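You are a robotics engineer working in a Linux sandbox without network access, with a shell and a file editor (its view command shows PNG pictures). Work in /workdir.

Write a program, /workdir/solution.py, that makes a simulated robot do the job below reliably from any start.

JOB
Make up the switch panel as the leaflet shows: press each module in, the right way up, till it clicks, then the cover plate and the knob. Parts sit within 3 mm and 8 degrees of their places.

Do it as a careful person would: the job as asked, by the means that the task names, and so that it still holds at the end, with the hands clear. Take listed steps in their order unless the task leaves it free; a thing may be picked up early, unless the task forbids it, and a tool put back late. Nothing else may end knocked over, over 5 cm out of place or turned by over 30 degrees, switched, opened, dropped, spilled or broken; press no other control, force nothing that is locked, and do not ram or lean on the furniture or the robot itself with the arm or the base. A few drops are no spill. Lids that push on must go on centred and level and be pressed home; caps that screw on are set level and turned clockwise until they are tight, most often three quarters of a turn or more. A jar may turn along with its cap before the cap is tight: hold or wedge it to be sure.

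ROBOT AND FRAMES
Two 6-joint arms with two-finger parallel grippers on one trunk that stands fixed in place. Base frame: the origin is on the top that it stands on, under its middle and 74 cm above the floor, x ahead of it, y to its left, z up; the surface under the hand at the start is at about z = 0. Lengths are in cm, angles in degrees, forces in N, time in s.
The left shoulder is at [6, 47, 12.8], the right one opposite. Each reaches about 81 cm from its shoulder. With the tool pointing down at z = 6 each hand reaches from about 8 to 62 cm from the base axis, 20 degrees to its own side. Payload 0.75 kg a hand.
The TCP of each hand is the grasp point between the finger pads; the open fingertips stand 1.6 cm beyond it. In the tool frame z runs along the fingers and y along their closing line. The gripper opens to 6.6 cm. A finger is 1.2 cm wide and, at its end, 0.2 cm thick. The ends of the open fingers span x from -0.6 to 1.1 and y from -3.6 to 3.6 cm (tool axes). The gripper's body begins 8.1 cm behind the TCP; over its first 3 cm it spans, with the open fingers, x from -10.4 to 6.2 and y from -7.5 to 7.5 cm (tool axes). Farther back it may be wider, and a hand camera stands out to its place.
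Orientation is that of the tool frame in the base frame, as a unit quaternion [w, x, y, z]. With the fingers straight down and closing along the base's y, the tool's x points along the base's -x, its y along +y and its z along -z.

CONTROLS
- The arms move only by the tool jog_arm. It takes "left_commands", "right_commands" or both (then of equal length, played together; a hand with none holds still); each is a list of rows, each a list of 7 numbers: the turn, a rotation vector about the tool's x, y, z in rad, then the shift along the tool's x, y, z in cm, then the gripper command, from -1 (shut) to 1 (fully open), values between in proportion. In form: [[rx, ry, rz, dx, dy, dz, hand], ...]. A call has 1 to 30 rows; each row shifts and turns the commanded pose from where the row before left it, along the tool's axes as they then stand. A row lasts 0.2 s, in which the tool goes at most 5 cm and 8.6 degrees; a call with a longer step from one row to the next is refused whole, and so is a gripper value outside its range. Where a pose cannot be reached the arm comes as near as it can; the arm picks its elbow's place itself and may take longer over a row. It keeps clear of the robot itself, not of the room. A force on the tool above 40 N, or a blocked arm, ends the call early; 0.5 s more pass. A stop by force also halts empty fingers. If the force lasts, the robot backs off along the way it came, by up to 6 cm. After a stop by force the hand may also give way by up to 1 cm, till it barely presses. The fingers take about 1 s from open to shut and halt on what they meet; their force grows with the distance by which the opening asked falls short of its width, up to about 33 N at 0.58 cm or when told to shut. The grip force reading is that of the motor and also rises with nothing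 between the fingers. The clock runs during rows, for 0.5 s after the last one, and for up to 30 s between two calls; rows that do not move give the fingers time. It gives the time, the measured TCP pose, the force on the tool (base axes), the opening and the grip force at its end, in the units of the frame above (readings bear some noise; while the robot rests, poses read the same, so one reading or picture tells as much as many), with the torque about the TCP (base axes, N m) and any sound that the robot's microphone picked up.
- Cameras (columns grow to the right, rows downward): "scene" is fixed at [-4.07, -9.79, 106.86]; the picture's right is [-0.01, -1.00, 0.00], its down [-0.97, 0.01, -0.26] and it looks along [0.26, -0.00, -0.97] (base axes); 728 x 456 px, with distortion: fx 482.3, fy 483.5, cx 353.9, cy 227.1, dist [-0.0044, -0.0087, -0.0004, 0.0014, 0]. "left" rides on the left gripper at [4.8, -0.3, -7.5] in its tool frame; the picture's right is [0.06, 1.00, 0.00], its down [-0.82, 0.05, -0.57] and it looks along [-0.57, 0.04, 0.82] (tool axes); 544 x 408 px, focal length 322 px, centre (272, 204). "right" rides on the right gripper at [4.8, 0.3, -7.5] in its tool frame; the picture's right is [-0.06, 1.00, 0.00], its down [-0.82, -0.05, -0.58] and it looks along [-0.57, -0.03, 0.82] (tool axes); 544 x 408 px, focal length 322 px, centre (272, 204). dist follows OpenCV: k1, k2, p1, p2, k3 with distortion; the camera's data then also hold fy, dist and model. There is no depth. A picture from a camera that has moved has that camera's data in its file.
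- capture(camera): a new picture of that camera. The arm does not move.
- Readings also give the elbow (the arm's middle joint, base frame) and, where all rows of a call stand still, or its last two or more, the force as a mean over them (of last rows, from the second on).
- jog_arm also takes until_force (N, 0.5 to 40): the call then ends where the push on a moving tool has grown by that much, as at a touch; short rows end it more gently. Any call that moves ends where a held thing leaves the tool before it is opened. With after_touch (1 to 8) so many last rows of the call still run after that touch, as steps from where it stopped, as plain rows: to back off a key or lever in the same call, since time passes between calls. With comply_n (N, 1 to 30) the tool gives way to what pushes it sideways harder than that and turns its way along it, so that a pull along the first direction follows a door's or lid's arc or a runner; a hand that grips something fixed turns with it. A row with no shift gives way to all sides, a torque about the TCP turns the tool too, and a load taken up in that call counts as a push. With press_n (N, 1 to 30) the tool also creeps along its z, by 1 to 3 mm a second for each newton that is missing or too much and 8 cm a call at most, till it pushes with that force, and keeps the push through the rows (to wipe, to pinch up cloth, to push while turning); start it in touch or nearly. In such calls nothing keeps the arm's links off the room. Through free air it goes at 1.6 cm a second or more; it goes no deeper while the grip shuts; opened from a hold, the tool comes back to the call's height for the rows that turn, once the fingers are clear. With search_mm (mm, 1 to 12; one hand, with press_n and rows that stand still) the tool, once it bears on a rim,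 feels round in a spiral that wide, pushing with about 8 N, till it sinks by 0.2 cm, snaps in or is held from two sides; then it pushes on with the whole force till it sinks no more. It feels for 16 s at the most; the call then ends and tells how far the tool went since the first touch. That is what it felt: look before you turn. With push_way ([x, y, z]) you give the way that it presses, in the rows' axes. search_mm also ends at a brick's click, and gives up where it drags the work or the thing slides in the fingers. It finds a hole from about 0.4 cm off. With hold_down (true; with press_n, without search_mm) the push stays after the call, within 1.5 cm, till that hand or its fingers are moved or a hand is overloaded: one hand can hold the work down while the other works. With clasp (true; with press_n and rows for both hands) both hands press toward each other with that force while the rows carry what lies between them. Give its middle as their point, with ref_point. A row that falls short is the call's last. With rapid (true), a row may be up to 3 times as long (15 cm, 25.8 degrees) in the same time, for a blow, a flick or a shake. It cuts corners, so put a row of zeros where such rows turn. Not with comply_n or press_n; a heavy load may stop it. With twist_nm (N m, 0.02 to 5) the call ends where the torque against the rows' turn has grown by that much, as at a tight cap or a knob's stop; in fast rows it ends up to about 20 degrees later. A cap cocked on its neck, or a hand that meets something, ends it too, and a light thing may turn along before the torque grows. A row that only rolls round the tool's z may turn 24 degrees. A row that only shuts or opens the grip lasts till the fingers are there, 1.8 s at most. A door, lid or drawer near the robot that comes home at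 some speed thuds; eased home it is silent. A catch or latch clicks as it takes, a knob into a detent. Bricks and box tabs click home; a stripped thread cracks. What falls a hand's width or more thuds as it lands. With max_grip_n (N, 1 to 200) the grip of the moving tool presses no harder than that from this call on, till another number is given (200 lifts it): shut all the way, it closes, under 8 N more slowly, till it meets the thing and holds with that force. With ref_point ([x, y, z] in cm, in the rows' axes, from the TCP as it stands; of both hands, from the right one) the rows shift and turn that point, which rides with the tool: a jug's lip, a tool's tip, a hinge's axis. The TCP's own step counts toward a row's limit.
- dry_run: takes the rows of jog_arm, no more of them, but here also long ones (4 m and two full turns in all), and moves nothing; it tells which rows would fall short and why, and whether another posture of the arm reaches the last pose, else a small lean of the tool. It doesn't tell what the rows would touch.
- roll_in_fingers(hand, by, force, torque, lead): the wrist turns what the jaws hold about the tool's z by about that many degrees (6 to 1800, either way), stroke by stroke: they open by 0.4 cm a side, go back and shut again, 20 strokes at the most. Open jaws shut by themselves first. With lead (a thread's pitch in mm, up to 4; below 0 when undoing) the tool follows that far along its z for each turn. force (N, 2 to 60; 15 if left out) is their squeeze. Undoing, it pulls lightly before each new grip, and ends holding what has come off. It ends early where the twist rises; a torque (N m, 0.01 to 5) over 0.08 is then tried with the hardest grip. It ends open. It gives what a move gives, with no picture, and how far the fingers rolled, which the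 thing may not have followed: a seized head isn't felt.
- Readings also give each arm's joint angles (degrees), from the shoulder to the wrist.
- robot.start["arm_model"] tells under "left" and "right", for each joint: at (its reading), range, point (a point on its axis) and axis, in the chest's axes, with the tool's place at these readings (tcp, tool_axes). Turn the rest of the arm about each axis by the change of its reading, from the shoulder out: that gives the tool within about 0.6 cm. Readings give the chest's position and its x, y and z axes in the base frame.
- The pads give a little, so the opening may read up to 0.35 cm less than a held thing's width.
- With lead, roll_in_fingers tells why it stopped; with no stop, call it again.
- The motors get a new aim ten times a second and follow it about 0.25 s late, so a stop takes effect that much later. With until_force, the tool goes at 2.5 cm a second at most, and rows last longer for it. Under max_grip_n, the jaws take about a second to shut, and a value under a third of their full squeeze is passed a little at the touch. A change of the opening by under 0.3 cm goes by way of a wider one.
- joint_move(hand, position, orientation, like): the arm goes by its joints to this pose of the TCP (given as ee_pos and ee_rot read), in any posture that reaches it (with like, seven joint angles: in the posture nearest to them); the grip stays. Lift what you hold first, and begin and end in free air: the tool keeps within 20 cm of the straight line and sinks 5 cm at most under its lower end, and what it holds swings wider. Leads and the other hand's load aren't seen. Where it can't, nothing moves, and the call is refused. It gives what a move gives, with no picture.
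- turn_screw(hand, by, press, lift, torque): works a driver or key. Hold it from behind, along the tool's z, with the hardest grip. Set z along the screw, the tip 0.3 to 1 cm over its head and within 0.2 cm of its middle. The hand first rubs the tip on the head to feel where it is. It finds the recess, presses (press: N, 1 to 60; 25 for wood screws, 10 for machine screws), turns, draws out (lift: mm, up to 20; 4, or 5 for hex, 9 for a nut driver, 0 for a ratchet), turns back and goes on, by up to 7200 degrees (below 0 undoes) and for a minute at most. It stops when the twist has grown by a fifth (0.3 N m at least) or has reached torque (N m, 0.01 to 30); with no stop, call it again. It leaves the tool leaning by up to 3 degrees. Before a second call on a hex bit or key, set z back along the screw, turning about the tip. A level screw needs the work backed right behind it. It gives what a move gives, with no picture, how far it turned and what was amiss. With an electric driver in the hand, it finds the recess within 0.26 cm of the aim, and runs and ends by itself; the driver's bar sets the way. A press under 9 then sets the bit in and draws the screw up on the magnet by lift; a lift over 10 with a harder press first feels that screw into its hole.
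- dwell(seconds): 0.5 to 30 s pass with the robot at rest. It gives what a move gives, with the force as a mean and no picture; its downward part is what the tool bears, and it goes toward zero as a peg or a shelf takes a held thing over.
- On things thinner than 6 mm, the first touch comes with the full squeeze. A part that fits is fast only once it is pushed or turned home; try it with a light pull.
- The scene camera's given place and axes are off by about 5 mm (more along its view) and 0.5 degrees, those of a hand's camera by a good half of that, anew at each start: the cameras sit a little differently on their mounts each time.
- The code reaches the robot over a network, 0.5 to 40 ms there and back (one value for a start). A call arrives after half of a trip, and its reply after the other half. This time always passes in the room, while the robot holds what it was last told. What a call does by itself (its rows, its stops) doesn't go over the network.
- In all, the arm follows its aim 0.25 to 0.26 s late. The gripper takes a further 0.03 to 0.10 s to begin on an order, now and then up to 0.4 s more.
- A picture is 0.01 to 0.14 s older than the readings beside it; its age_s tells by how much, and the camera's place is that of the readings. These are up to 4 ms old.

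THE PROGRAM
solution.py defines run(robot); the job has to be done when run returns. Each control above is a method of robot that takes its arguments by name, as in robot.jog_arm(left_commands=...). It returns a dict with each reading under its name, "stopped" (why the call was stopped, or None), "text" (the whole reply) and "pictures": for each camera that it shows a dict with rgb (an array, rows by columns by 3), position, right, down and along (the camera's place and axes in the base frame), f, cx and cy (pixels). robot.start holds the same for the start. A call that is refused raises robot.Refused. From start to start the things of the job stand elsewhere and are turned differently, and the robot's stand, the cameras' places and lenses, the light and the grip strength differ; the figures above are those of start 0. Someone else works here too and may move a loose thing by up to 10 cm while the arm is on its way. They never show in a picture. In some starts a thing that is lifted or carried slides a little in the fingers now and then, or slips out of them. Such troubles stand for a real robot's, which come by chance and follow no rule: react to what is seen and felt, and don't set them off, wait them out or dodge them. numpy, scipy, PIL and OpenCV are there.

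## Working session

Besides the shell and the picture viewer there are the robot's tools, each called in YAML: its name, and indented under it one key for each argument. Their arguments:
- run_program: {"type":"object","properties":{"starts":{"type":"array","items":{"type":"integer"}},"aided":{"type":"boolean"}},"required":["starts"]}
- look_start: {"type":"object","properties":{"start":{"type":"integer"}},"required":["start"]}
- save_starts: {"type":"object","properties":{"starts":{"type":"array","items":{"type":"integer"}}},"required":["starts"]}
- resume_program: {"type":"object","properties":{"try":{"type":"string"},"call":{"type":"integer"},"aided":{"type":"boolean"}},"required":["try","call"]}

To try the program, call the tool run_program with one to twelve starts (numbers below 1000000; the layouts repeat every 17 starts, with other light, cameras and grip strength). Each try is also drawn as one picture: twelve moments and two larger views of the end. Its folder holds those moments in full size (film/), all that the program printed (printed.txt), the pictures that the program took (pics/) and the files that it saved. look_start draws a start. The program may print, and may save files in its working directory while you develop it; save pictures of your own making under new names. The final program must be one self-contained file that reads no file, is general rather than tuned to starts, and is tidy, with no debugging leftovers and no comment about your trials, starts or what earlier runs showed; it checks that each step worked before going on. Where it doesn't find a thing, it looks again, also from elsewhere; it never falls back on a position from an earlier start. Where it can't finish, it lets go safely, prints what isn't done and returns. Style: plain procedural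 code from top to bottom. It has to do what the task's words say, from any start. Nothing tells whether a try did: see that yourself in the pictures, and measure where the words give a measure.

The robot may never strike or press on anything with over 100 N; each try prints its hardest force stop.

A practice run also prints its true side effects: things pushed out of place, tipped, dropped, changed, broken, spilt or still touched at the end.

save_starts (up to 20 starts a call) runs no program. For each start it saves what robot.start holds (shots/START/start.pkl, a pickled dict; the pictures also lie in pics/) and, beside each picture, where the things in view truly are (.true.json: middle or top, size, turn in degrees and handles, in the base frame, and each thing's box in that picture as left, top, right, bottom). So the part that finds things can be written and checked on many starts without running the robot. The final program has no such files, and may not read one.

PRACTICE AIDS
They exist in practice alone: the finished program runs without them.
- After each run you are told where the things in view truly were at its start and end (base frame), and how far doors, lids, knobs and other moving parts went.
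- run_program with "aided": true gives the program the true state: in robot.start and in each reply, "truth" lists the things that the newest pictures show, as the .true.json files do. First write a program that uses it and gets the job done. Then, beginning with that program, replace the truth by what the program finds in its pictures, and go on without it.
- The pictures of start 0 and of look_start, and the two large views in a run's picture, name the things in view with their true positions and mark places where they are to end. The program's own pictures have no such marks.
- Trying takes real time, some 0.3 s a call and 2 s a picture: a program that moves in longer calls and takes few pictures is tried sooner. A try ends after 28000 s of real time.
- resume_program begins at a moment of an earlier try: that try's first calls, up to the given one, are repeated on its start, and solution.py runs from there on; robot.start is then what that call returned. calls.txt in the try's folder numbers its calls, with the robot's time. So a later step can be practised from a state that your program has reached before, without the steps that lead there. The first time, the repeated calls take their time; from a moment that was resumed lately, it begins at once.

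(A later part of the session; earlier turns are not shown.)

```bash
cd /workdir && cat src/c_vision.py
```

```text
# ---------------------------------------------------------------- pictures


def given_place(picture):
    left, _, right = np.linalg.svd(np.stack([picture["right"], picture["down"], picture["along"]], 1))
    place = moved(*picture["position"])
    place[:3, :3] = left @ right
    return place


def pixels(view, points):
    """Where points given in the camera's frame show in its picture."""
    depth = np.maximum(points[..., 2], 0.3)
    x, y = points[..., 0] / depth, points[..., 1] / depth
    if "dist" in view:
        k1, k2, p1, p2, k3 = view["dist"]
        r = np.minimum(x * x + y * y, 2.0)
        gain = 1 + r * (k1 + r * (k2 + r * k3))
        x, y = x * gain + 2 * p1 * x * y + p2 * (r + 2 * x * x), y * gain + p1 * (r + 2 * y * y) + 2 * p2 * x * y
    return np.stack([view["f"] * x + view["cx"] - 0.5, view.get("fy", view["f"]) * y + view["cy"] - 0.5], -1)


def world_pixels(view, points):
    return pixels(view, carry(inverse(view["place"]), points))


def sample(image, at):
    return cv2.remap(image, at[..., 0].astype(np.float32), at[..., 1].astype(np.float32), cv2.INTER_LINEAR)


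def fill_hull(image, at, value):
    hull = cv2.convexHull(np.clip(at, -4000, 4000).astype(np.float32))
    cv2.fillConvexPoly(image, np.round(hull * 8).astype(np.int32), value, cv2.LINE_8, 3)


def soft_step(value, width):
    return 0.5 + 0.5 * np.tanh(value / (2 * width))


def make_view(picture, place):
    """A picture with its camera's place and, for each pixel, its likeness to table, light, dark and warm."""
    view = {key: picture[key] for key in ("f", "fy", "cx", "cy", "dist") if key in picture}
    rgb = np.asarray(picture["rgb"], np.float32)
    smooth = cv2.GaussianBlur(rgb, (0, 0), 0.9) + 4
    teal = np.log((smooth[..., 1] + smooth[..., 2]) / (2 * smooth[..., 0]))
    light = np.log(smooth[..., 1])
    lit = smooth[..., 1] > 45
    table = lit & (abs(teal - np.percentile(teal[lit], 95)) < 0.1)
    teal -= np.median(teal[table])
    light -= np.median(light[table])
    is_table, is_warm, is_light = soft_step(teal + 0.14, 0.025), soft_step(-teal - 0.55, 0.05), soft_step(light + 0.12, 0.07)
    neutral = (1 - is_table) * (1 - is_warm)
    view.update(place=place, rgb=rgb, free=np.ones(rgb.shape[:2], np.float32),
                smooth=cv2.GaussianBlur(rgb, (0, 0), 0.7),
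                classes=np.dstack([is_table, neutral * is_light, neutral * (1 - is_light), is_warm]).astype(np.float32))
    return view


def masked(view, hulls, margin):
    """The view with the given convex bodies of the world struck off its map of usable pixels."""
    free = np.ones_like(view["free"])
    for points in hulls:
        local = carry(inverse(view["place"]), points)
        ahead, behind = local[local[:, 2] > 2, None], local[None, local[:, 2] <= 2]
        cuts = ahead + (behind - ahead) * (ahead[..., 2:] - 2) / (ahead[..., 2:] - behind[..., 2:])
        if len(ahead):
            fill_hull(free, pixels(view, np.vstack([ahead[:, 0], cuts.reshape(-1, 3)])), 0)
    return dict(view, free=cv2.erode(free, np.ones((2 * margin + 1, 2 * margin + 1))) * view["free"])


def unmasked(view):
    return dict(view, free=np.ones_like(view["free"]))


def layers(solids, local):
    """Solids from the farthest to the nearest, for a part posed in the camera's frame."""
    above = inverse(local)[2, 3] > max(points[:, 2].max() for points, _ in solids[:2])
    return solids if above else solids[::-1]


def inside(polygon, at):
    sides = np.roll(polygon, -1, 0) - polygon
    offsets = at[:, None] - polygon[None]
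    return (sides[:, 0] * offsets[..., 1] - sides[:, 1] * offsets[..., 0] >= 0).all(1)


def outline(view, solids, local):
    """Points on a part's visible outlines and their normals in the picture, which point to the lighter side.

    Also tells for each point how much an edge counts that gets darker that way instead, and the points' spacing.
    """
    drawn = []
    for points, paint in layers(solids, local):
        at = pixels(view, carry(local, points))
        order = cv2.convexHull(at.astype(np.float32), returnPoints=False).ravel()
        drawn.append((points[order], at[order], paint))
    corners, owners = np.vstack([d[0] for d in drawn]), np.repeat(range(len(drawn)), [len(d[0]) for d in drawn])
    sides = np.vstack([np.roll(d[0], -1, 0) - d[0] for d in drawn])
    spans = np.vstack([np.roll(d[1], -1, 0) - d[1] for d in drawn])
    lengths = np.linalg.norm(spans, axis=1)
    spacing = np.clip(lengths.sum() / 150, 2, 6)
    counts = np.clip(lengths / spacing, 1, 60).astype(int) * (lengths >= 1)
    side = np.repeat(range(len(counts)), counts)
    shares = (np.arange(len(side)) - np.repeat(np.cumsum(counts) - counts, counts) + 0.5) / counts[side]
    points, owners = corners[side] + shares[:, None] * sides[side], owners[side]
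    normals = spans[side, ::-1] * (1, -1) / lengths[side, None]
    in_camera = carry(local, points)
    at = pixels(view, in_camera)
    shades = np.array([SHADE[paint] for _, _, paint in drawn] + [SHADE[None]])
    within, beyond = np.full(len(at), -1), np.full(len(at), -1)
    for index, (_, polygon, _) in enumerate(drawn):
        if len(polygon) > 2:
            within[inside(polygon, at - 0.3 * normals)] = index
            beyond[inside(polygon, at + 0.6 * normals)] = index
    step = shades[beyond] - shades[owners]
    keep = (within <= owners) & (step != 0) & (in_camera[:, 2] > 1)
    if len(at):
        keep &= sample(view["free"], at[None])[0] > 0.99
    doubt = np.where(abs(step) < 0.09, 1, np.where(beyond >= 0, 0, 0.5))
    return points[keep], normals[keep] * np.sign(step[keep, None]), doubt[keep], spacing


def nearest_edges(view, at, normals, doubt, reach):
    """Offset along each normal to the best edge nearby, and whether there is one."""
    steps = np.arange(-reach - 1.5, reach + 1.6, 0.5)
    across = np.stack([-normals[:, 1], normals[:, 0]], 1)
    line = at[:, None] + steps[None, :, None] * normals[:, None]
    profile = sum(sample(view["smooth"], line + side * across[:, None]) for side in (-1.5, 0, 1.5)) / 3
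    rise = np.linalg.norm(profile[:, 2:] ** 2 - profile[:, :-2] ** 2, axis=2)
    change = np.log((profile[:, 2:] + 20) / (profile[:, :-2] + 20))
    contrast = np.sqrt(np.mean(change ** 2, 2))
    trust = np.where(change.sum(2) > 0, 1, doubt[:, None])
    steps = steps[1:-1]
    peaks = (rise[:, 1:-1] >= rise[:, :-2]) & (rise[:, 1:-1] >= rise[:, 2:])
    merit = peaks * np.sqrt(np.minimum(contrast, 0.25) * trust)[:, 1:-1] * np.exp(-0.5 * (steps[1:-1] / reach) ** 2)
    rows, best = np.arange(len(at)), merit.argmax(1) + 1
    before, peak, after = rise[rows, best - 1], rise[rows, best], rise[rows, best + 1]
    offsets = steps[best] + 0.25 * np.clip((before - after) / np.minimum(before - 2 * peak + after, -1e-6), -1, 1)
    return offsets, (merit.max(1) > 0) & (contrast[rows, best] > 0.028)


def best_shift(view, solids, starts, reach):
    """Of the given poses, each slid about in the picture by up to reach pixels, the one that lies best on edges."""
    smooth = cv2.GaussianBlur(np.log(view["smooth"][..., :2].mean(2) + 20), (0, 0), 1.6)
    slope = np.dstack([cv2.Sobel(smooth, cv2.CV_32F, 1, 0), cv2.Sobel(smooth, cv2.CV_32F, 0, 1)]) / 8
    slope *= (view["free"] / (np.linalg.norm(slope, axis=2) + 0.015))[..., None]
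    half = reach // 2
    slope = np.pad(slope[::2, ::2], ((half + 1, half + 1), (half + 1, half + 1), (0, 0)))
    best_score, best = -np.inf, starts[0]
    for start in starts:
        local = inverse(view["place"]) @ start
        points, normals, doubt, _ = outline(unmasked(view), solids, local)
        score = np.zeros((2 * half + 1, 2 * half + 1))
        for (u, v), normal, weight in zip(np.round(pixels(view, carry(local, points)) / 2).astype(int) + 1, normals, doubt):
            rise = slope[v:v + 2 * half + 1, u:u + 2 * half + 1] @ normal
            score += np.maximum(rise, -weight * rise)
        score /= np.sqrt(len(points) + 1)
        if score.max() > best_score:
            v, u = np.unravel_index(score.argmax(), score.shape)
            turn = np.degrees(np.array([(half - v) * 1.86, (u - half) * 1.8, 0]) / view["f"])
            best_score, best = score.max(), view["place"] @ pose(turn) @ local
    return best


def fit_edges(view, solids, expected, pivot, slack, start=None, reaches=(8, 6, 4, 3, 2)):
    """Pose of a part that lays its outlines on the picture's edges.

    The part may turn and shift from its expected pose by about slack, along the axes of the pose pivot.
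    Also tells the share of outline that found an edge, and its support, which grows with the outline's length too.
    """
    to_camera, on_pivot = inverse(view["place"]) @ pivot, inverse(pivot) @ expected
    values = np.zeros(6) if start is None else six(inverse(pivot) @ start @ inverse(on_pivot))
    prior = np.diag(1 / np.asarray(slack, float) ** 2)

    def local(v):
        return to_camera @ pose(v[:3], v[3:]) @ on_pivot

    for reach in reaches:
        points, normals, doubt, spacing = outline(view, solids, local(values))
        if len(points) < 12:
            return {"place": expected, "share": 0.0, "support": 0.0}
        at = pixels(view, carry(local(values), points))
        offsets, found = nearest_edges(view, at, normals, doubt, reach)
        targets = at + offsets[:, None] * normals
        slopes = np.stack([((pixels(view, carry(local(values + step), points)) - at) * normals).sum(1) * 1e3
                           for step in np.eye(6) * 1e-3], 1)
        for _ in range(4):
            miss = ((targets - pixels(view, carry(local(values), points))) * normals).sum(1)
            weights = found / (1 + (miss / (0.25 * reach)) ** 2) / (0.5 * reach) ** 2
            values = values + np.linalg.solve(slopes.T @ (slopes * weights[:, None]) + prior,
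                                              slopes.T @ (weights * miss) - prior @ values)
    share = float(np.mean(found & (abs(miss) < 1.2)))
    length = len(points) * spacing * norm(local(values)[:3, 3]) / view["f"]
    return {"place": view["place"] @ local(values), "share": share, "support": length * (share - 0.35)}


def best_of(fits, measure="support"):
    return max(fits, key=lambda fit: fit[measure])


def close_up(view, centre, scale, size):
    """A made-up camera at the view's place that looks straight at a point, with the map of its pixels."""
    eye = view["place"][:3, 3]
    along = (centre - eye) / norm(centre - eye)
    right = np.cross(view["place"][:3, 1], along)
    right /= norm(right)
    place = moved(*eye)
    place[:3, :3] = np.stack([right, np.cross(along, right), along], 1)
    camera = {"place": place, "f": scale * norm(centre - eye), "cx": size / 2, "cy": size / 2}
    u, v = np.meshgrid(*2 * [(np.arange(size) + 0.5 - size / 2) / camera["f"]])
    return camera, world_pixels(view, carry(place, 50 * np.dstack([u, v, np.ones_like(u)])))


def paint_part(camera, solids, place, image, colours):
    local = inverse(camera["place"]) @ place
    for points, paint in layers(solids, local):
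        fill_hull(image, pixels(camera, carry(local, points)), colours[paint])
    return image


# ---------------------------------------------------------------- finding the loose parts

MATCH = {"white": (-1, 1, -0.2, 0.8), "dark": (-0.5, -0.3, 0.8, -0.8), "black": (-0.8, 0.4, 0.9, -0.8),
         "knob": (-0.6, 1, 0.5, -1), "ribs": (-0.5, 0.4, 0.8, -1)}
HALO = (0, -1, -0.35, -0.3)
FAMILY = {"blank": ("blank", "plain", "red", "amber"), "socket": WIDE, "charger": ("charger",), "knob": ("knob",)}
SIDES = {shape: (turned(y=87), turned(y=-87), turned(x=77), turned(x=-77)) for shape in FAMILY} | {"knob": (turned(y=90),)}


def shape_of(kind):
    return next((shape for shape, kinds in FAMILY.items() if kind in kinds), kind)


def middle(kind):
    return np.array([0, 0, {"knob": 0.8, "cover": 0.4}.get(kind, 1.7)])


def resting(kind, attitude, x, y, floor=0.0):
    """Pose of a part in this attitude that rests on the floor with its middle over x, y."""
    place = attitude @ moved(*-middle(kind))
    lowest = min(carry(place, points)[:, 2].min() for points, _ in SOLIDS[kind][:2])
    return moved(x, y, floor - lowest) @ place


def upright(place):
    return place[2, 2] > 0.9


def attitudes(shape, lying):
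    """The turns in which a shape looks different, as it stands or else as it lies on a side or on its face."""
    span = {"knob": 1, "socket": 90}.get(shape, 180)
    if not lying:
        return [turned(z=yaw) for yaw in range(0, span, 10)]
    over = [turned(z=yaw) @ turned(x=180) for yaw in range(0, span, 10) if shape != "knob"]
    sides = SIDES[shape][::4 if shape == "socket" else 2]
    return over + [turned(z=yaw) @ side for side in sides for yaw in range(0, 180 if shape == "knob" else 360, 10)]


def match_shape(view, spot, shape, turns):
    """The pose of a shape, resting near a spot in one of the given turns, that explains most of the picture."""
    scale, size, slide = 6, 84, 13
    camera, lookup = close_up(view, spot + (0, 0, 1.7), scale, size)
    seen = sample(view["free"], lookup)
    classes = sample(view["classes"], lookup) * seen[..., None]
    best = None
    for turn in turns:
        place = resting(shape, turn, *spot)
        colours = MATCH if upright(turn) else dict(MATCH, dark=MATCH["black"])
        weights = paint_part(camera, SOLIDS[shape][:2], place, np.zeros((size, size, 4), np.float32), colours)
        body = (weights[..., 0] < 0).astype(np.uint8)
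        weights[cv2.dilate(body, np.ones((7, 7))) > cv2.dilate(body, np.ones((3, 3)))] = HALO
        inner = np.s_[slide:-slide, slide:-slide]
        scores = cv2.matchTemplate(classes, weights[inner], cv2.TM_CCORR)
        if best is None or scores.max() > best[0]:
            v, u = np.unravel_index(scores.argmax(), scores.shape)
            ideal = weights[inner].max(2)
            shown = float((ideal * seen[v:v + len(ideal), u:u + len(ideal)]).sum())
            best = (float(scores.max()), place, u - slide, v - slide, shown, shown / float(ideal.sum()))
    score, place, u, v, shown, share = best
    centre, eye = carry(place, middle(shape)), camera["place"][:3, 3]
    ray = centre - eye + camera["place"][:3, :3] @ (u / scale, v / scale, 0)
    shift = eye + ray * (centre[2] - eye[2]) / ray[2] - centre
    return {"kind": shape, "place": moved(*shift) @ place, "score": score / scale ** 2,
            "match": score / max(shown, 1.0), "shown": share}


def read_face(view, shape, place):
    """Kind of module and way up that best explain the marks on a face, and how clearly they do.

    Glare can make black look white, so from near only the marks tell the charger from the other narrow modules.
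    """
    scale, size = 16, 112
    centre = carry(place, (0, 0, FACE_HEIGHT))
    camera, lookup = close_up(view, centre, scale, size)
    pixel = scale * norm(centre - view["place"][:3, 3]) / view["f"]
    blur = np.hypot(1.0, 0.9 * pixel)
    seen = np.log(cv2.GaussianBlur(sample(view["rgb"], lookup), (0, 0), 1.0) + 8)
    border = 0.2 + 0.8 * pixel / scale
    face = np.zeros((size, size), np.float32)
    fill_hull(face, world_pixels(camera, carry(place, slab(half_width(shape) - border, 2.25 - border, FACE_HEIGHT + 0.1))), 1)
    v, u = np.nonzero(face * sample(view["free"], lookup) > 0.99)
    if len(u) < 60 or camera["place"][:3, 2] @ place[:3, 2] > -0.3:
        return shape, place, 0.0
    u0, v0 = (u - size / 2) / size, (v - size / 2) / size
    trend = np.linalg.qr(np.stack([np.ones(len(u)), u0, v0, u0 * u0, u0 * v0, v0 * v0], 1))[0]

    def detail(values):
        level = values.mean(1, keepdims=True)
        colour = values - level
        return np.c_[level - trend @ (trend.T @ level), colour - colour.mean(0)].ravel()

    seen = detail(seen[v, u])
    costs = []
    kinds = FAMILY["blank"] + FAMILY["charger"] if shape != "socket" and pixel < 0.1 * scale else FAMILY[shape]
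    for kind, yaw in itertools.product(kinds, (0, 90, 180, 270)):
        if yaw in (90, 270) and kind not in WIDE or yaw == 180 and kind in ("blank", "amber"):
            continue
        drawn = np.full((size, size, 3), TINT[SOLIDS[kind][1][1]], np.float32)
        paint_part(camera, SOLIDS[kind][1:], place @ turned(z=yaw), drawn, TINT)
        drawn = detail(np.log(cv2.GaussianBlur(drawn, (0, 0), blur) + 0.04)[v, u])
        gain = np.clip(drawn @ seen / (drawn @ drawn + 1e-9), 0.35, 1.3)
        costs.append((float(np.sum((seen - gain * drawn) ** 2)), kind, yaw))
    costs.sort()
    return costs[0][1], place @ turned(z=costs[0][2]), (costs[1][0] / costs[0][0] - 1) * (len(u) > 0.85 * face.sum())


def place_of(part):
    return carry(part["place"], middle(part["kind"]))


def propped(view, part):
    """The part, drawn toward the camera if it would else be sunk into the table."""
    sunk = max(0, -0.2 - carry(part["place"], np.vstack(BODIES[part["kind"]]))[:, 2].min())
    ray = view["place"][:3, 3] - place_of(part)
    return dict(part, place=moved(*ray * sunk / ray[2]) @ part["place"])


def refine_part(view, table, part):
    """Fit a roughly placed part to the picture's edges and read which kind it is.

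    Its blur tells how little the picture is to be trusted: the size of a pixel there, or more if the face isn't clear.
    """
    pixel = norm(place_of(part) - view["place"][:3, 3]) / view["f"]
    reaches = [max(2, reach * min(1, 0.045 / pixel)) for reach in (8, 5, 3, 2)]
    tilt, clear = 0.4 if upright(part["place"]) else 6, 1.0
    for again in (False, True):
        if again and part["kind"] != "knob":
            part["kind"], part["place"], clear = read_face(view, shape_of(part["kind"]), part["place"])
        part.update(fit_edges(table, SOLIDS[part["kind"]], part["place"], moved(*place_of(part)),
                              (tilt, tilt, 10, 0.5, 0.5, 0.15), reaches=reaches))
    part["blur"] = pixel * (1 if part["shown"] > 0.97 and clear > 0.05 else 3) * (1 if upright(part["place"]) else 1.5)
    part["merit"] = part["score"] * part["share"] ** 2 * (1 if upright(part["place"]) else 0.8)
    return propped(view, part)


def examine(view, table, spot, upset):
    """The part near a spot, or None. After an upset it may also lie on a side or on its face."""
    found = []
    for lying in (False, True):
        rough = [match_shape(table, spot, shape, attitudes(shape, lying)) for shape in FAMILY]
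        rough = [part for part in rough if part["match"] > 0.3 and part["shown"] > (0.9 if lying else 0.45)]
        found += [refine_part(view, table, part) for part in rough if part["score"] > 0.65 * best_of(rough, "score")["score"]]
        best = best_of(found, "merit") if found else None
        if not upset or best and (best["shown"] < 0.8 or best["share"] > 0.85 and best["match"] > 0.6):
            break
    return best if best and best["share"] > 0.6 else None


def track(view, part, reach):
    """A known part with its pose fitted to a new picture, or None if it doesn't show near there."""
    kind, centre = part["kind"], moved(*place_of(part))
    tilt = 0.3 if part["place"][2, 2] > 0.999 else 4
    starts = [centre @ pose((0, 0, yaw), (0, 0, z)) @ inverse(centre) @ part["place"]
              for yaw in (-4, -2, 0, 2, 4) for z in ((-1.6, 0, 1.6) if kind == "cover" else (0,))]
    solids = SOLIDS[kind] if kind == "cover" else creased(SOLIDS[kind])
    fit = fit_edges(view, solids, best_shift(view, solids, starts, reach), centre,
                    (tilt, tilt, 0.01 if kind == "knob" and tilt < 1 else 3, 0.3, 0.3, 0.2))
    trace("track", kind, fit["share"], gap(fit["place"], part["place"]))
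    return propped(view, dict(part, **fit)) if fit["share"] > 0.52 else None


def table_grid(step, z):
    x, y = np.meshgrid(np.arange(-10, 64, step), np.arange(-64, 64, step))
    return np.dstack([x, y, np.full(x.shape, z)])


def find_parts(view, table, upset):
    """All loose parts that a picture shows; table is the same view with all but the bare table masked."""
    grid = table_grid(0.25, 2.2)
    local = carry(inverse(view["place"]), grid)
    classes = sample(view["classes"] * table["free"][..., None], pixels(view, local))
    classes *= ((local[..., 2] > 1) & (np.linalg.norm(local, axis=2) < (170 if "dist" in view else 40)))[..., None]
    heap, around = cv2.GaussianBlur(classes @ (0, 1, 0.7, 1), (0, 0), 4), cv2.blur(classes, (41, 41))
    peaks = (heap == cv2.dilate(heap, np.ones((17, 17)))) & (heap > 0.16) & (around[..., 0] > 0.35 * around.sum(2))
    parts = [examine(view, table, spot * (1, 1, 0), upset) for spot in grid[peaks]]
    kept = []
    for part in sorted(filter(None, parts), key=lambda p: -p["merit"]):
        if all(norm(place_of(part) - place_of(other)) > 2.2 for other in kept):
            kept.append(part)
    return kept


# ---------------------------------------------------------------- finding the frame, the cover plate and the leaflet


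def match_plate(view, z, weigh, yaws):
    """Score and pose on a level plane where a plate's template matches best."""
    step = 0.4
    grid = table_grid(step, z)
    classes = sample(view["classes"] * view["free"][..., None], world_pixels(view, grid))
    x, y = np.meshgrid(*2 * [np.arange(-38, 39) * step])
    best = (-np.inf, None)
    for yaw in yaws:
        local = carry(turned(z=-yaw), np.dstack([x, y, 0 * x]))
        weights = weigh(abs(local[..., 0]), abs(local[..., 1])).astype(np.float32)
        scores = cv2.matchTemplate(classes, weights, cv2.TM_CCORR) / weights.max(2).sum()
        if scores.max() > best[0]:
            row, column = np.unravel_index(scores.argmax(), scores.shape)
            best = (float(scores.max()), moved(*grid[row + 38, column + 38]) @ turned(z=yaw))
    return best


def frame_weights(x, y):
    top = (x < FRAME_HALF[0]) & (y < FRAME_HALF[1])
    slots = (x < 9) & (abs(y - ROW_Y) < 1.9)
    around = ~top & (x < FRAME_HALF[0] + 2) & (y < FRAME_HALF[1] + 2)
    return (np.multiply.outer(top & ~slots, (-1, 1, 0, -1)) + np.multiply.outer(slots, (-1.5, 0.3, 0.6, -1))
            + np.multiply.outer(around, (0.5, -1, -0.3, 1)))


def cover_weights(x, y):
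    whole = (x < 10.4) & (y < 7.8)
    windows = (x < 9.05) & (abs(y - ROW_Y) < 2.3)
    around = ~whole & (x < 11.6) & (y < 9)
    return np.multiply.outer(whole & ~windows, (-1, 1, -1, -1)) + np.multiply.outer(windows | around, (0.5, -1, 0, 0.5))


def find_leaflet(view, frame):
    """Pose of the middle of the leaflet's front foot."""
    face = [(x, 0.364 * z, z) for x in np.arange(-20.25, 21, 1.5) for z in (0.8, 3)]
    face += [(x, 0.364 * z, z) for x in (-20.2, 20.2) for z in np.arange(1, 12.0)]
    around = [(x, -1.0, 0) for x in np.arange(-20.25, 21, 1.5)]
    around += [(x, 0.364 * z, z) for x in (-21.8, 21.8) for z in np.arange(1, 8.0)]
    offsets = np.stack(np.meshgrid(np.arange(-16, 16, 0.6), np.arange(-25, 25, 0.6), [0.0]), -1).reshape(-1, 1, 3)
    offsets = offsets + (frame[0, 3] + 24, frame[1, 3], 0)
    light = (view["classes"][..., 1] - view["classes"][..., 0]) * view["free"]
    best = (-np.inf, None)
    for yaw in range(-120, -59, 2):
        values = sample(light, world_pixels(view, offsets + carry(turned(z=yaw), face + around)))
        scores = (values[:, :len(face)].mean(1) - values[:, len(face):].mean(1)) / 2
        if scores.max() > best[0]:
            best = (float(scores.max()), moved(*offsets[scores.argmax(), 0]) @ turned(z=yaw))
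    return best[1]
```

```bash
cd /workdir && cat src/d_arm.py src/e_room.py
```

```text
# ---------------------------------------------------------------- the arms

JOINT_LOW = np.array([-100, -95, 30, -110, 12, -163])
JOINT_HIGH = np.array([150, 66, 160, 110, 120, 163])
FRICTION = np.array([0.33, 0.7, 0.5, 0.2, 0.22, 0.45])
SHAKE = np.array([0.6, 1.3, 1.1, 0.5, 0.55, 0.8])
SCATTER = np.array([0.1, 0.15, 0.15, 0.09, 0.15, 0.12])
FULL_OPENING = 6.6
TIP = np.array([0.28, 0, 1.6])


def shoulder(arm):
    return np.array([6, -47 * arm["side"], 12.8])


def links(arm, q):
    """Poses of the upper arm, the forearm and the tool at these joint angles."""
    side = arm["side"]
    upper = pose((0, 0, side * q[0]), shoulder(arm)) @ turned(y=q[1])
    fore = upper @ pose((0, q[2], 0), (6, 0, 30))
    wrist = fore @ pose((0, 0, side * q[3]), (0, 0, 30)) @ turned(y=q[4])
    return upper, fore, wrist @ pose((0, 0, side * q[5]), (0, 0, 20))


def angles(arm, tool):
    """Joint angles, elbow up, that bring the tool to a pose (or each of many), or as near as the arm is long."""
    side, upper, offset = arm["side"], np.hypot(6, 30), np.arctan2(6, 30)
    x, y, z = np.moveaxis(tool[..., :3, 3] - 20 * tool[..., :3, 2] - shoulder(arm), -1, 0)
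    bend = np.arccos(np.clip((x * x + y * y + z * z - upper ** 2 - 30 ** 2) / (60 * upper), -1, 1))
    lift = np.arctan2(np.hypot(x, y), z) - np.arctan2(30 * np.sin(bend), upper + 30 * np.cos(bend))
    swing, pitch = np.arctan2(y, x), lift + bend
    east, north, up = np.moveaxis(tool[..., :3, :3], (-2, -1), (0, 1))
    outward, across = np.cos(swing) * east + np.sin(swing) * north, np.cos(swing) * north - np.sin(swing) * east
    under, along = np.cos(pitch) * outward - np.sin(pitch) * up, np.sin(pitch) * outward + np.cos(pitch) * up
    return np.degrees(np.stack([side * swing, lift - offset, bend + offset, side * np.arctan2(across[2], under[2]),
                                np.arccos(np.clip(along[2], -1, 1)), side * np.arctan2(along[1], -along[0])], -1))


def overrun(q):
    return np.maximum(JOINT_LOW - q, q - JOINT_HIGH)


def in_range(q, margin):
    return np.all(overrun(q) <= -margin, axis=-1)


def can_follow(arm, path, margin):
    """Whether these joint angles go at most a margin beyond their range, or beyond where they already are."""
    return bool(np.all(overrun(np.array(path)) <= np.maximum(0, overrun(arm["q"])) + margin))


def make_arm(robot, hand, sounds):
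    """q holds the joint readings, aim their commands, errors the offsets of the joints and of the camera."""
    arm = {"robot": robot, "hand": hand, "side": 1 if hand == "right" else -1, "errors": np.zeros(12), "sightings": [],
           "q": np.array(robot.start["arm_model"][hand]["at"])[[0, 1, 3, 4, 5, 6]], "learned": np.zeros((2, 6)),
           "opening": FULL_OPENING, "width": robot.start[hand + "_width"], "held": None, "aim_known": False,
           "sounds": sounds}
    arm["aim"] = arm["q"].copy()
    arm["mount"] = inverse(links(arm, arm["q"])[2]) @ given_place(robot.start["pictures"][hand])
    return arm


def true_tool(arm):
    return links(arm, arm["q"] + arm["errors"][:6])[2]


def true_camera(arm, q, errors):
    return links(arm, q + errors[:6])[2] @ arm["mount"] @ pose(errors[6:9], errors[9:])


def listen(sounds, reply):
    sounds += re.findall(r"\w+", reply.get("heard") or "")
    return reply


def command(arm, control, **arguments):
    """Use a control that moves the arm and take its readings. False if it is refused, is stopped or falls short."""
    try:
        reply = listen(arm["sounds"], control(**arguments))
    except arm["robot"].Refused as refusal:
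        trace("REFUSED", refusal)
        return False
    w, x, y, z = reply[arm["hand"] + "_ee_rot"]
    tool = pose(Rotation.from_quat([x, y, z, w]).as_rotvec(degrees=True), reply[arm["hand"] + "_ee_pos"])
    arm.update(q=angles(arm, tool), width=reply[arm["hand"] + "_width"])
    return not reply["stopped"] and not any("out of reach" in name for name in reply)


def row(start, end, opening):
    step = six(inverse(start) @ end)
    return [*np.radians(step[:3]).tolist(), *step[3:].tolist(), 2 * opening / FULL_OPENING - 1]


def send(arm, aims, **options):
    """Command these joint angles one after the other. False if they are out of range or the arm didn't follow."""
    if not can_follow(arm, aims, 4):
        trace("OUT OF RANGE", aims[-1])
        return False
    tools = [links(arm, arm["aim"])[2]]
    for aim in aims:
        whole = six(inverse(tools[-1]) @ links(arm, aim)[2])
        count = int(max(norm(whole[:3]) / 8.4, norm(whole[3:]) / 4.9)) + 1
        tools += [tools[-1] @ pose(whole[:3] * share, whole[3:] * share) for share in np.arange(1, count + 1) / count]
    rows = [row(start, end, arm["opening"]) for start, end in zip(tools, tools[1:])]
    went = all(command(arm, arm["robot"].jog_arm, **{arm["hand"] + "_commands": rows[first:first + 30]}, **options)
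               for first in range(0, len(rows), 30))
    if went and (options or max(abs(arm["q"] - aims[-1])) < 6):
        arm["aim"] = np.array(aims[-1])
        return True
    trace("DID NOT FOLLOW", went, arm["q"] - aims[-1])
    arm.update(aim=resting_aim(arm), aim_known=False)
    return False


def lead(arm, q, way):
    """How far a command has to lie beyond the angles q, against weight and friction, for joints that move this way."""
    upper, fore, tool = links(arm, q)
    centre = carry(tool, (0, 0, -15))
    levers = [np.cross(link[:3, 1], centre - link[:3, 3])[2] for link in (upper, fore)]
    sag = np.array([0, levers[0] / 41, levers[1] / 60, 0, 0, 0])
    return sag + way * FRICTION + (arm["learned"] * [1 - way, 1 + way]).sum(0) / 2


def resting_aim(arm):
    return arm["q"] + lead(arm, arm["q"], np.zeros(6))


def reset_aim(arm):
    """Tell the robot outright where to hold the hand, so that its command is known again."""
    aim = resting_aim(arm)
    tool = links(arm, aim)[2]
    x, y, z, w = Rotation.from_matrix(tool[:3, :3]).as_quat().tolist()
    if command(arm, arm["robot"].joint_move, hand=arm["hand"], position=tool[:3, 3].tolist(), orientation=[w, x, y, z],
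               like=np.insert(aim, 2, 0).tolist()):
        arm.update(aim=aim, aim_known=True)


def follow(arm, path, learn=0.0, **options):
    """Lead the tool through these true poses, a row for each. False if the robot stopped on the way."""
    goal, way, aims = arm["q"], np.zeros(6), []
    for tool in path:
        step = angles(arm, tool) - arm["errors"][:6] - goal
        going = abs(step) > 0.05
        way, goal = np.where(going, np.sign(step), way), goal + step * going
        aims.append(goal + lead(arm, goal, way))
    if not send(arm, aims + aims[-1:], **options):
        return False
    arm["learned"] += learn * np.clip(goal - arm["q"], -0.5, 0.5) * np.stack([way < 0, way > 0])
    return True


def eased(count):
    """Shares of a way for so many rows, slow at the start and slower at the end."""
    time = np.arange(1, count + 1) / count
    speed = np.minimum(np.minimum(time / 0.2, (1.05 - time) / 0.4), 1)
    return np.cumsum(speed) / speed.sum()


def straight(start, goal, speed):
    """Poses along a straight move, about speed cm apart."""
    whole = six(inverse(start) @ goal)
    count = int(1.4 * max(norm(whole[3:]) / speed, norm(whole[:3]) / 5)) + 2
    return [start @ pose(whole[:3] * share, whole[3:] * share) for share in eased(count)]


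def glide(arm, goal, speed=1.5, learn=0.3):
    return follow(arm, straight(true_tool(arm), goal, speed), learn)


def swung(arm, tool, rise):
    """A pose after the shoulder alone has raised it."""
    q = angles(arm, tool)
    q[1] -= np.degrees(rise / norm((tool[:3, 3] - shoulder(arm))[:2]))
    return links(arm, q)[2]


def dip(arm, depth):
    """Lower the tool by the shoulder alone: the other joints stay put, so it strays least to the side."""
    tool = true_tool(arm)
    return follow(arm, [swung(arm, tool, -depth * share) for share in eased(int(3 * abs(depth)) + 3)])


def settle(arm, goal, point, tolerance):
    """Bring a point of the tool to within a tolerance of where the goal pose puts it. False if the robot stopped.

    Joints stick and slip, so only those that help most are moved, each with a fading shake about its new angle.
    """
    def misses(q):
        return gap(links(arm, q + arm["errors"][:6])[2] @ moved(*point), goal @ moved(*point)) / tolerance

    extra = np.zeros(6)
    for _ in range(8):
        q, miss = arm["q"], misses(arm["q"])
        if max(abs(miss)) < 1:
            break
        slopes = np.stack([(misses(q + step) - miss) * 10 for step in np.eye(6) * 0.1], 1)
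        options = []
        for used in np.array(list(itertools.product((0, 1), repeat=6))[1:]):
            step = -np.linalg.pinv(slopes * used) @ miss * used
            options.append((norm(miss + slopes @ step) ** 2 + 0.2 * np.sum((slopes * used * SCATTER) ** 2), step))
        step = min(options, key=lambda option: option[0])[1]
        step *= min(1, 3 / max(abs(step)))
        centre = q + step + lead(arm, q + step, np.zeros(6)) + extra
        if not send(arm, [centre + np.sign(step) * SHAKE * share for share in (1, -0.88, 0.76, -0.64, 0.52, -0.4, 0)]):
            return False
        short = np.clip(q + step - arm["q"], -0.6, 0.6) * (step != 0)
        extra += 0.25 * short
        arm["learned"] += 0.15 * short
    return True


def set_opening(arm, opening):
    arm["opening"] = float(np.clip(opening, 0, FULL_OPENING))
    return send(arm, [arm["aim"]])

# ---------------------------------------------------------------- keeping clear of things

CARRY_HEIGHT = 13.5
RISE = 3.5


def block(x, y, z):
    return np.array(list(itertools.product(x, y, z)), float)


def column(radius, low, high, x=0.0, y=0.0):
    return np.vstack([disc(radius, low, x, y, 12), disc(radius, high, x, y, 12)])


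def fingers(width):
    """Both fingers as convex bodies in the tool's frame, as far back as the hand's camera sees them."""
    one = np.vstack([block((-0.2, 0.75), (0, 0.2), (1.6,)), block((-2.15, 2.7), (0.25, 2), (-5,)),
                     block((-2.15, 2.7), (0.25, 8), (-5.5,))]) + (0, width / 2, 0)
    return [one, one * (1, -1, 1)]


GRIPPER = [block((-4, 4), (-7.5, 7.5), (-14, -8.1)), block((-10.4, -4), (-4, 4), (-14, -8.1)),
           block((4, 6.8), (-2.6, 2.6), (-12, -6.6)), column(4.5, -24, -14)]
GRIPPER_SKIN = np.vstack([block(np.linspace(low[0], high[0], 4), np.linspace(low[1], high[1], 5), (low[2], high[2]))
                          for low, high in ((body.min(0), body.max(0)) for body in GRIPPER[:3])] + GRIPPER[3:])


def part_hull(kind, place):
    return carry(place, np.vstack(BODIES[kind]))


def arm_hulls(arm):
    upper, fore, tool = links(arm, arm["q"] + arm["errors"][:6])
    hulls = [carry(upper, np.vstack([column(5, -5, 5), column(5.8, 23, 35, x=5)])), carry(fore, column(4.5, -4, 34))]
    return hulls + [carry(tool, body) for body in GRIPPER + fingers(arm["width"])]


def fixture_hulls(job):
    """The camera mast, the feet of the arms, the leaflet, the cover plate's rest, and the panel on its board."""
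    hulls = [np.vstack([disc(2.5, 7), disc(2.5, 58, -17)]), block((-14, -9), (-5.8, 5.8), (55, 61)), column(5.2, 0, 5),
             column(3.4, 0, 11)]
    for y in (-47, 47):
        hulls += [column(10.2, 0, 1.6, 6, y), column(6.5, 0, 9, 6, y), column(4.5, 0, 17, 6, y),
                  block((-14.5, 6), (y - 5.5, y + 5.5), (0, 7))]
    hulls.append(carry(job["leaflet"], np.vstack([block((-21.5, 21.5), (-0.5, 19.8), (0,)),
                                                  block((-21.5, 21.5), (9, 10.3), (27,))])))
    hulls += [carry(rest, block((-8.5, 8.5), (-7.5, 7.5), (0, 1.3))) for rest in job["rests"]]
    hulls.append(carry(job["frame"], block((-12.5, 12.5), (-9.9, 9.9), (-FRAME_TOP, 1.5 - FRAME_TOP))))
    hulls.append(carry(job["frame"], block((-10.4, 10.4), (-7.8, 7.8), (-FRAME_TOP, 0.8 * job["cover_home"]))))
    return hulls + [part_hull(slot["kind"], job["frame"] @ seat(slot)) for slot in job["slots"] if slot["home"]]


def obstacles(job, arm=None, but=None):
    """Faces of the convex bodies on the table, and where each body's faces begin; with an arm, the other arm too."""
    hulls = fixture_hulls(job) + [part_hull(part["kind"], part["place"]) for part in job["parts"] if part is not but]
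    hulls += [hull for other in job["arms"] if arm and other is not arm for hull in arm_hulls(other)]
    faces = [np.unique(ConvexHull(hull).equations.round(4), axis=0) for hull in hulls]
    return np.vstack(faces), np.cumsum([0] + [len(f) for f in faces[:-1]])


def distances(bodies, points):
    faces, firsts = bodies
    return np.maximum.reduceat(points @ faces[:, :3].T + faces[:, 3], firsts, axis=1).min(1)


def finger_skin(width):
    back = np.array([0, 0.8, 1.6, 2.6, 4, 6, 8])
    return np.array([(TIP[0] + x * (0.5 + 0.29 * b), side * (width / 2 + y * (0.2 + 0.27 * b)), TIP[2] - b)
                     for b in back for x in (-1, 1) for y in (0, 1) for side in (-1, 1)])


def room_for(arm, bodies, tool, extra):
    """Least distance from any obstacle of the gripper, the forearm and some more points of the tool's frame."""
    fore = links(arm, angles(arm, tool))[1]
    return min(distances(bodies, carry(tool, GRIPPER_SKIN)).min() - 0.7, distances(bodies, carry(tool, extra)).min(),
               distances(bodies, carry(fore, block((0,), (0,), range(0, 31, 5)))).min() - 5)


def raised(tool, height):
    return moved(z=max(0.0, height - tool[2, 3])) @ tool


def hover(tool):
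    """Where a low pose (or each of many) is come at from: first straight up, then back along the fingers."""
    result = moved(z=RISE) @ tool
    back = np.maximum(0, CARRY_HEIGHT - result[..., 2:3, 3]) / np.maximum(-result[..., 2:3, 2], 0.3)
    result[..., :3, 3] -= back * result[..., :3, 2]
    return result


def rise(arm):
    """Take the tool up to carrying height. False if the robot stopped on the way."""
    tool = true_tool(arm)
    if tool[2, 3] > CARRY_HEIGHT - 1.5:
        return True
    corner = moved(z=RISE) @ tool
    path = straight(tool, corner, 1.5) + straight(corner, hover(tool), 2.5)
    if not can_follow(arm, angles(arm, np.array(path)), 1):
        path = [swung(arm, tool, (CARRY_HEIGHT - tool[2, 3]) * share) for share in eased(8)]
    return follow(arm, path)


def sweep(arm, start, goal):
    """Poses along a move of the joints in step, kept from sinking on the way."""
    q0, q1 = angles(arm, start), angles(arm, goal)
    probes = [links(arm, q)[2] for q in np.linspace(q0, q1, 7)]
    steps = np.array([gap(b, a) for a, b in zip(probes, probes[1:])])
    rows = 6 * max(np.linalg.norm(steps[:, 3:], axis=1).max() / 4.3, np.linalg.norm(steps[:, :3], axis=1).max() / 7.8)
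    return [raised(links(arm, q0 + s * (q1 - q0))[2], start[2, 3] + s * (goal[2, 3] - start[2, 3]))
            for s in eased(int(1.36 * rows) + 2)]


def drawn_in(arm, tool, radius, height):
    """The tool at the same swing and roll of the arm, but upright and at another distance and height."""
    q = angles(arm, tool)
    swing = pose((0, 0, arm["side"] * q[0]), shoulder(arm) * (1, 1, 0))
    return swing @ pose((0, 180, 0), (radius, 0, height)) @ turned(z=arm["side"] * q[5])


def travel(job, arm, goal, opening=None):
    """Bring the tool to a pose at carrying height or above, round whatever is in the way. False if it isn't there."""
    if not rise(arm):
        return False
    if opening is not None:
        arm["opening"] = min(opening, FULL_OPENING)
    if not arm["aim_known"]:
        reset_aim(arm)
    start, bodies = true_tool(arm), obstacles(job, arm)
    extra = finger_skin(arm["width"])
    if arm["held"]:
        extra = np.vstack([extra, part_hull(arm["held"]["kind"], arm["held"]["in_hand"])])
    wanted = min(2.5, room_for(arm, bodies, start, extra), room_for(arm, bodies, goal, extra)) - 0.5
    best = (-np.inf, None)
    detours = [[drawn_in(arm, end, radius, height) for end in (start, goal)]
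               for radius, height in ((36, 17), (30, 20), (24, 26))]
    for stops in [[]] + [detour[k] for detour in detours for k in (np.s_[:1], np.s_[1:], np.s_[:])]:
        legs = [sweep(arm, a, b) for a, b in zip([start] + stops, stops + [goal])]
        path = np.array([tool for leg in legs for tool in leg])
        if not can_follow(arm, angles(arm, path), 2):
            continue
        room = min(room_for(arm, bodies, tool, extra) for tool in path)
        best = max(best, (room, legs), key=lambda option: option[0])
        if room > wanted:
            break
    return best[0] > min(wanted, 0.5) and all(follow(arm, leg) for leg in best[1])


def park(job, arm, swing=0):
    """Draw the hand back to its own side. False if it isn't there."""
    goal = pose((0, 0, arm["side"] * swing), shoulder(arm) * (1, 1, 0)) @ pose((0, 180, 0), (25, 0, 27))
    goal = goal @ turned(z=arm["side"] * np.clip(arm["q"][5], -60, 60))
    return any(norm((goal - true_tool(arm))[:3, 3]) < 4 or travel(job, arm, goal) for _ in range(3))


def go_to(job, arm, goal, opening=None):
    """Travel to a pose once the other arm is out of the way."""
    return all(park(job, other) for other in job["arms"] if other is not arm) and travel(job, arm, goal, opening)
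```

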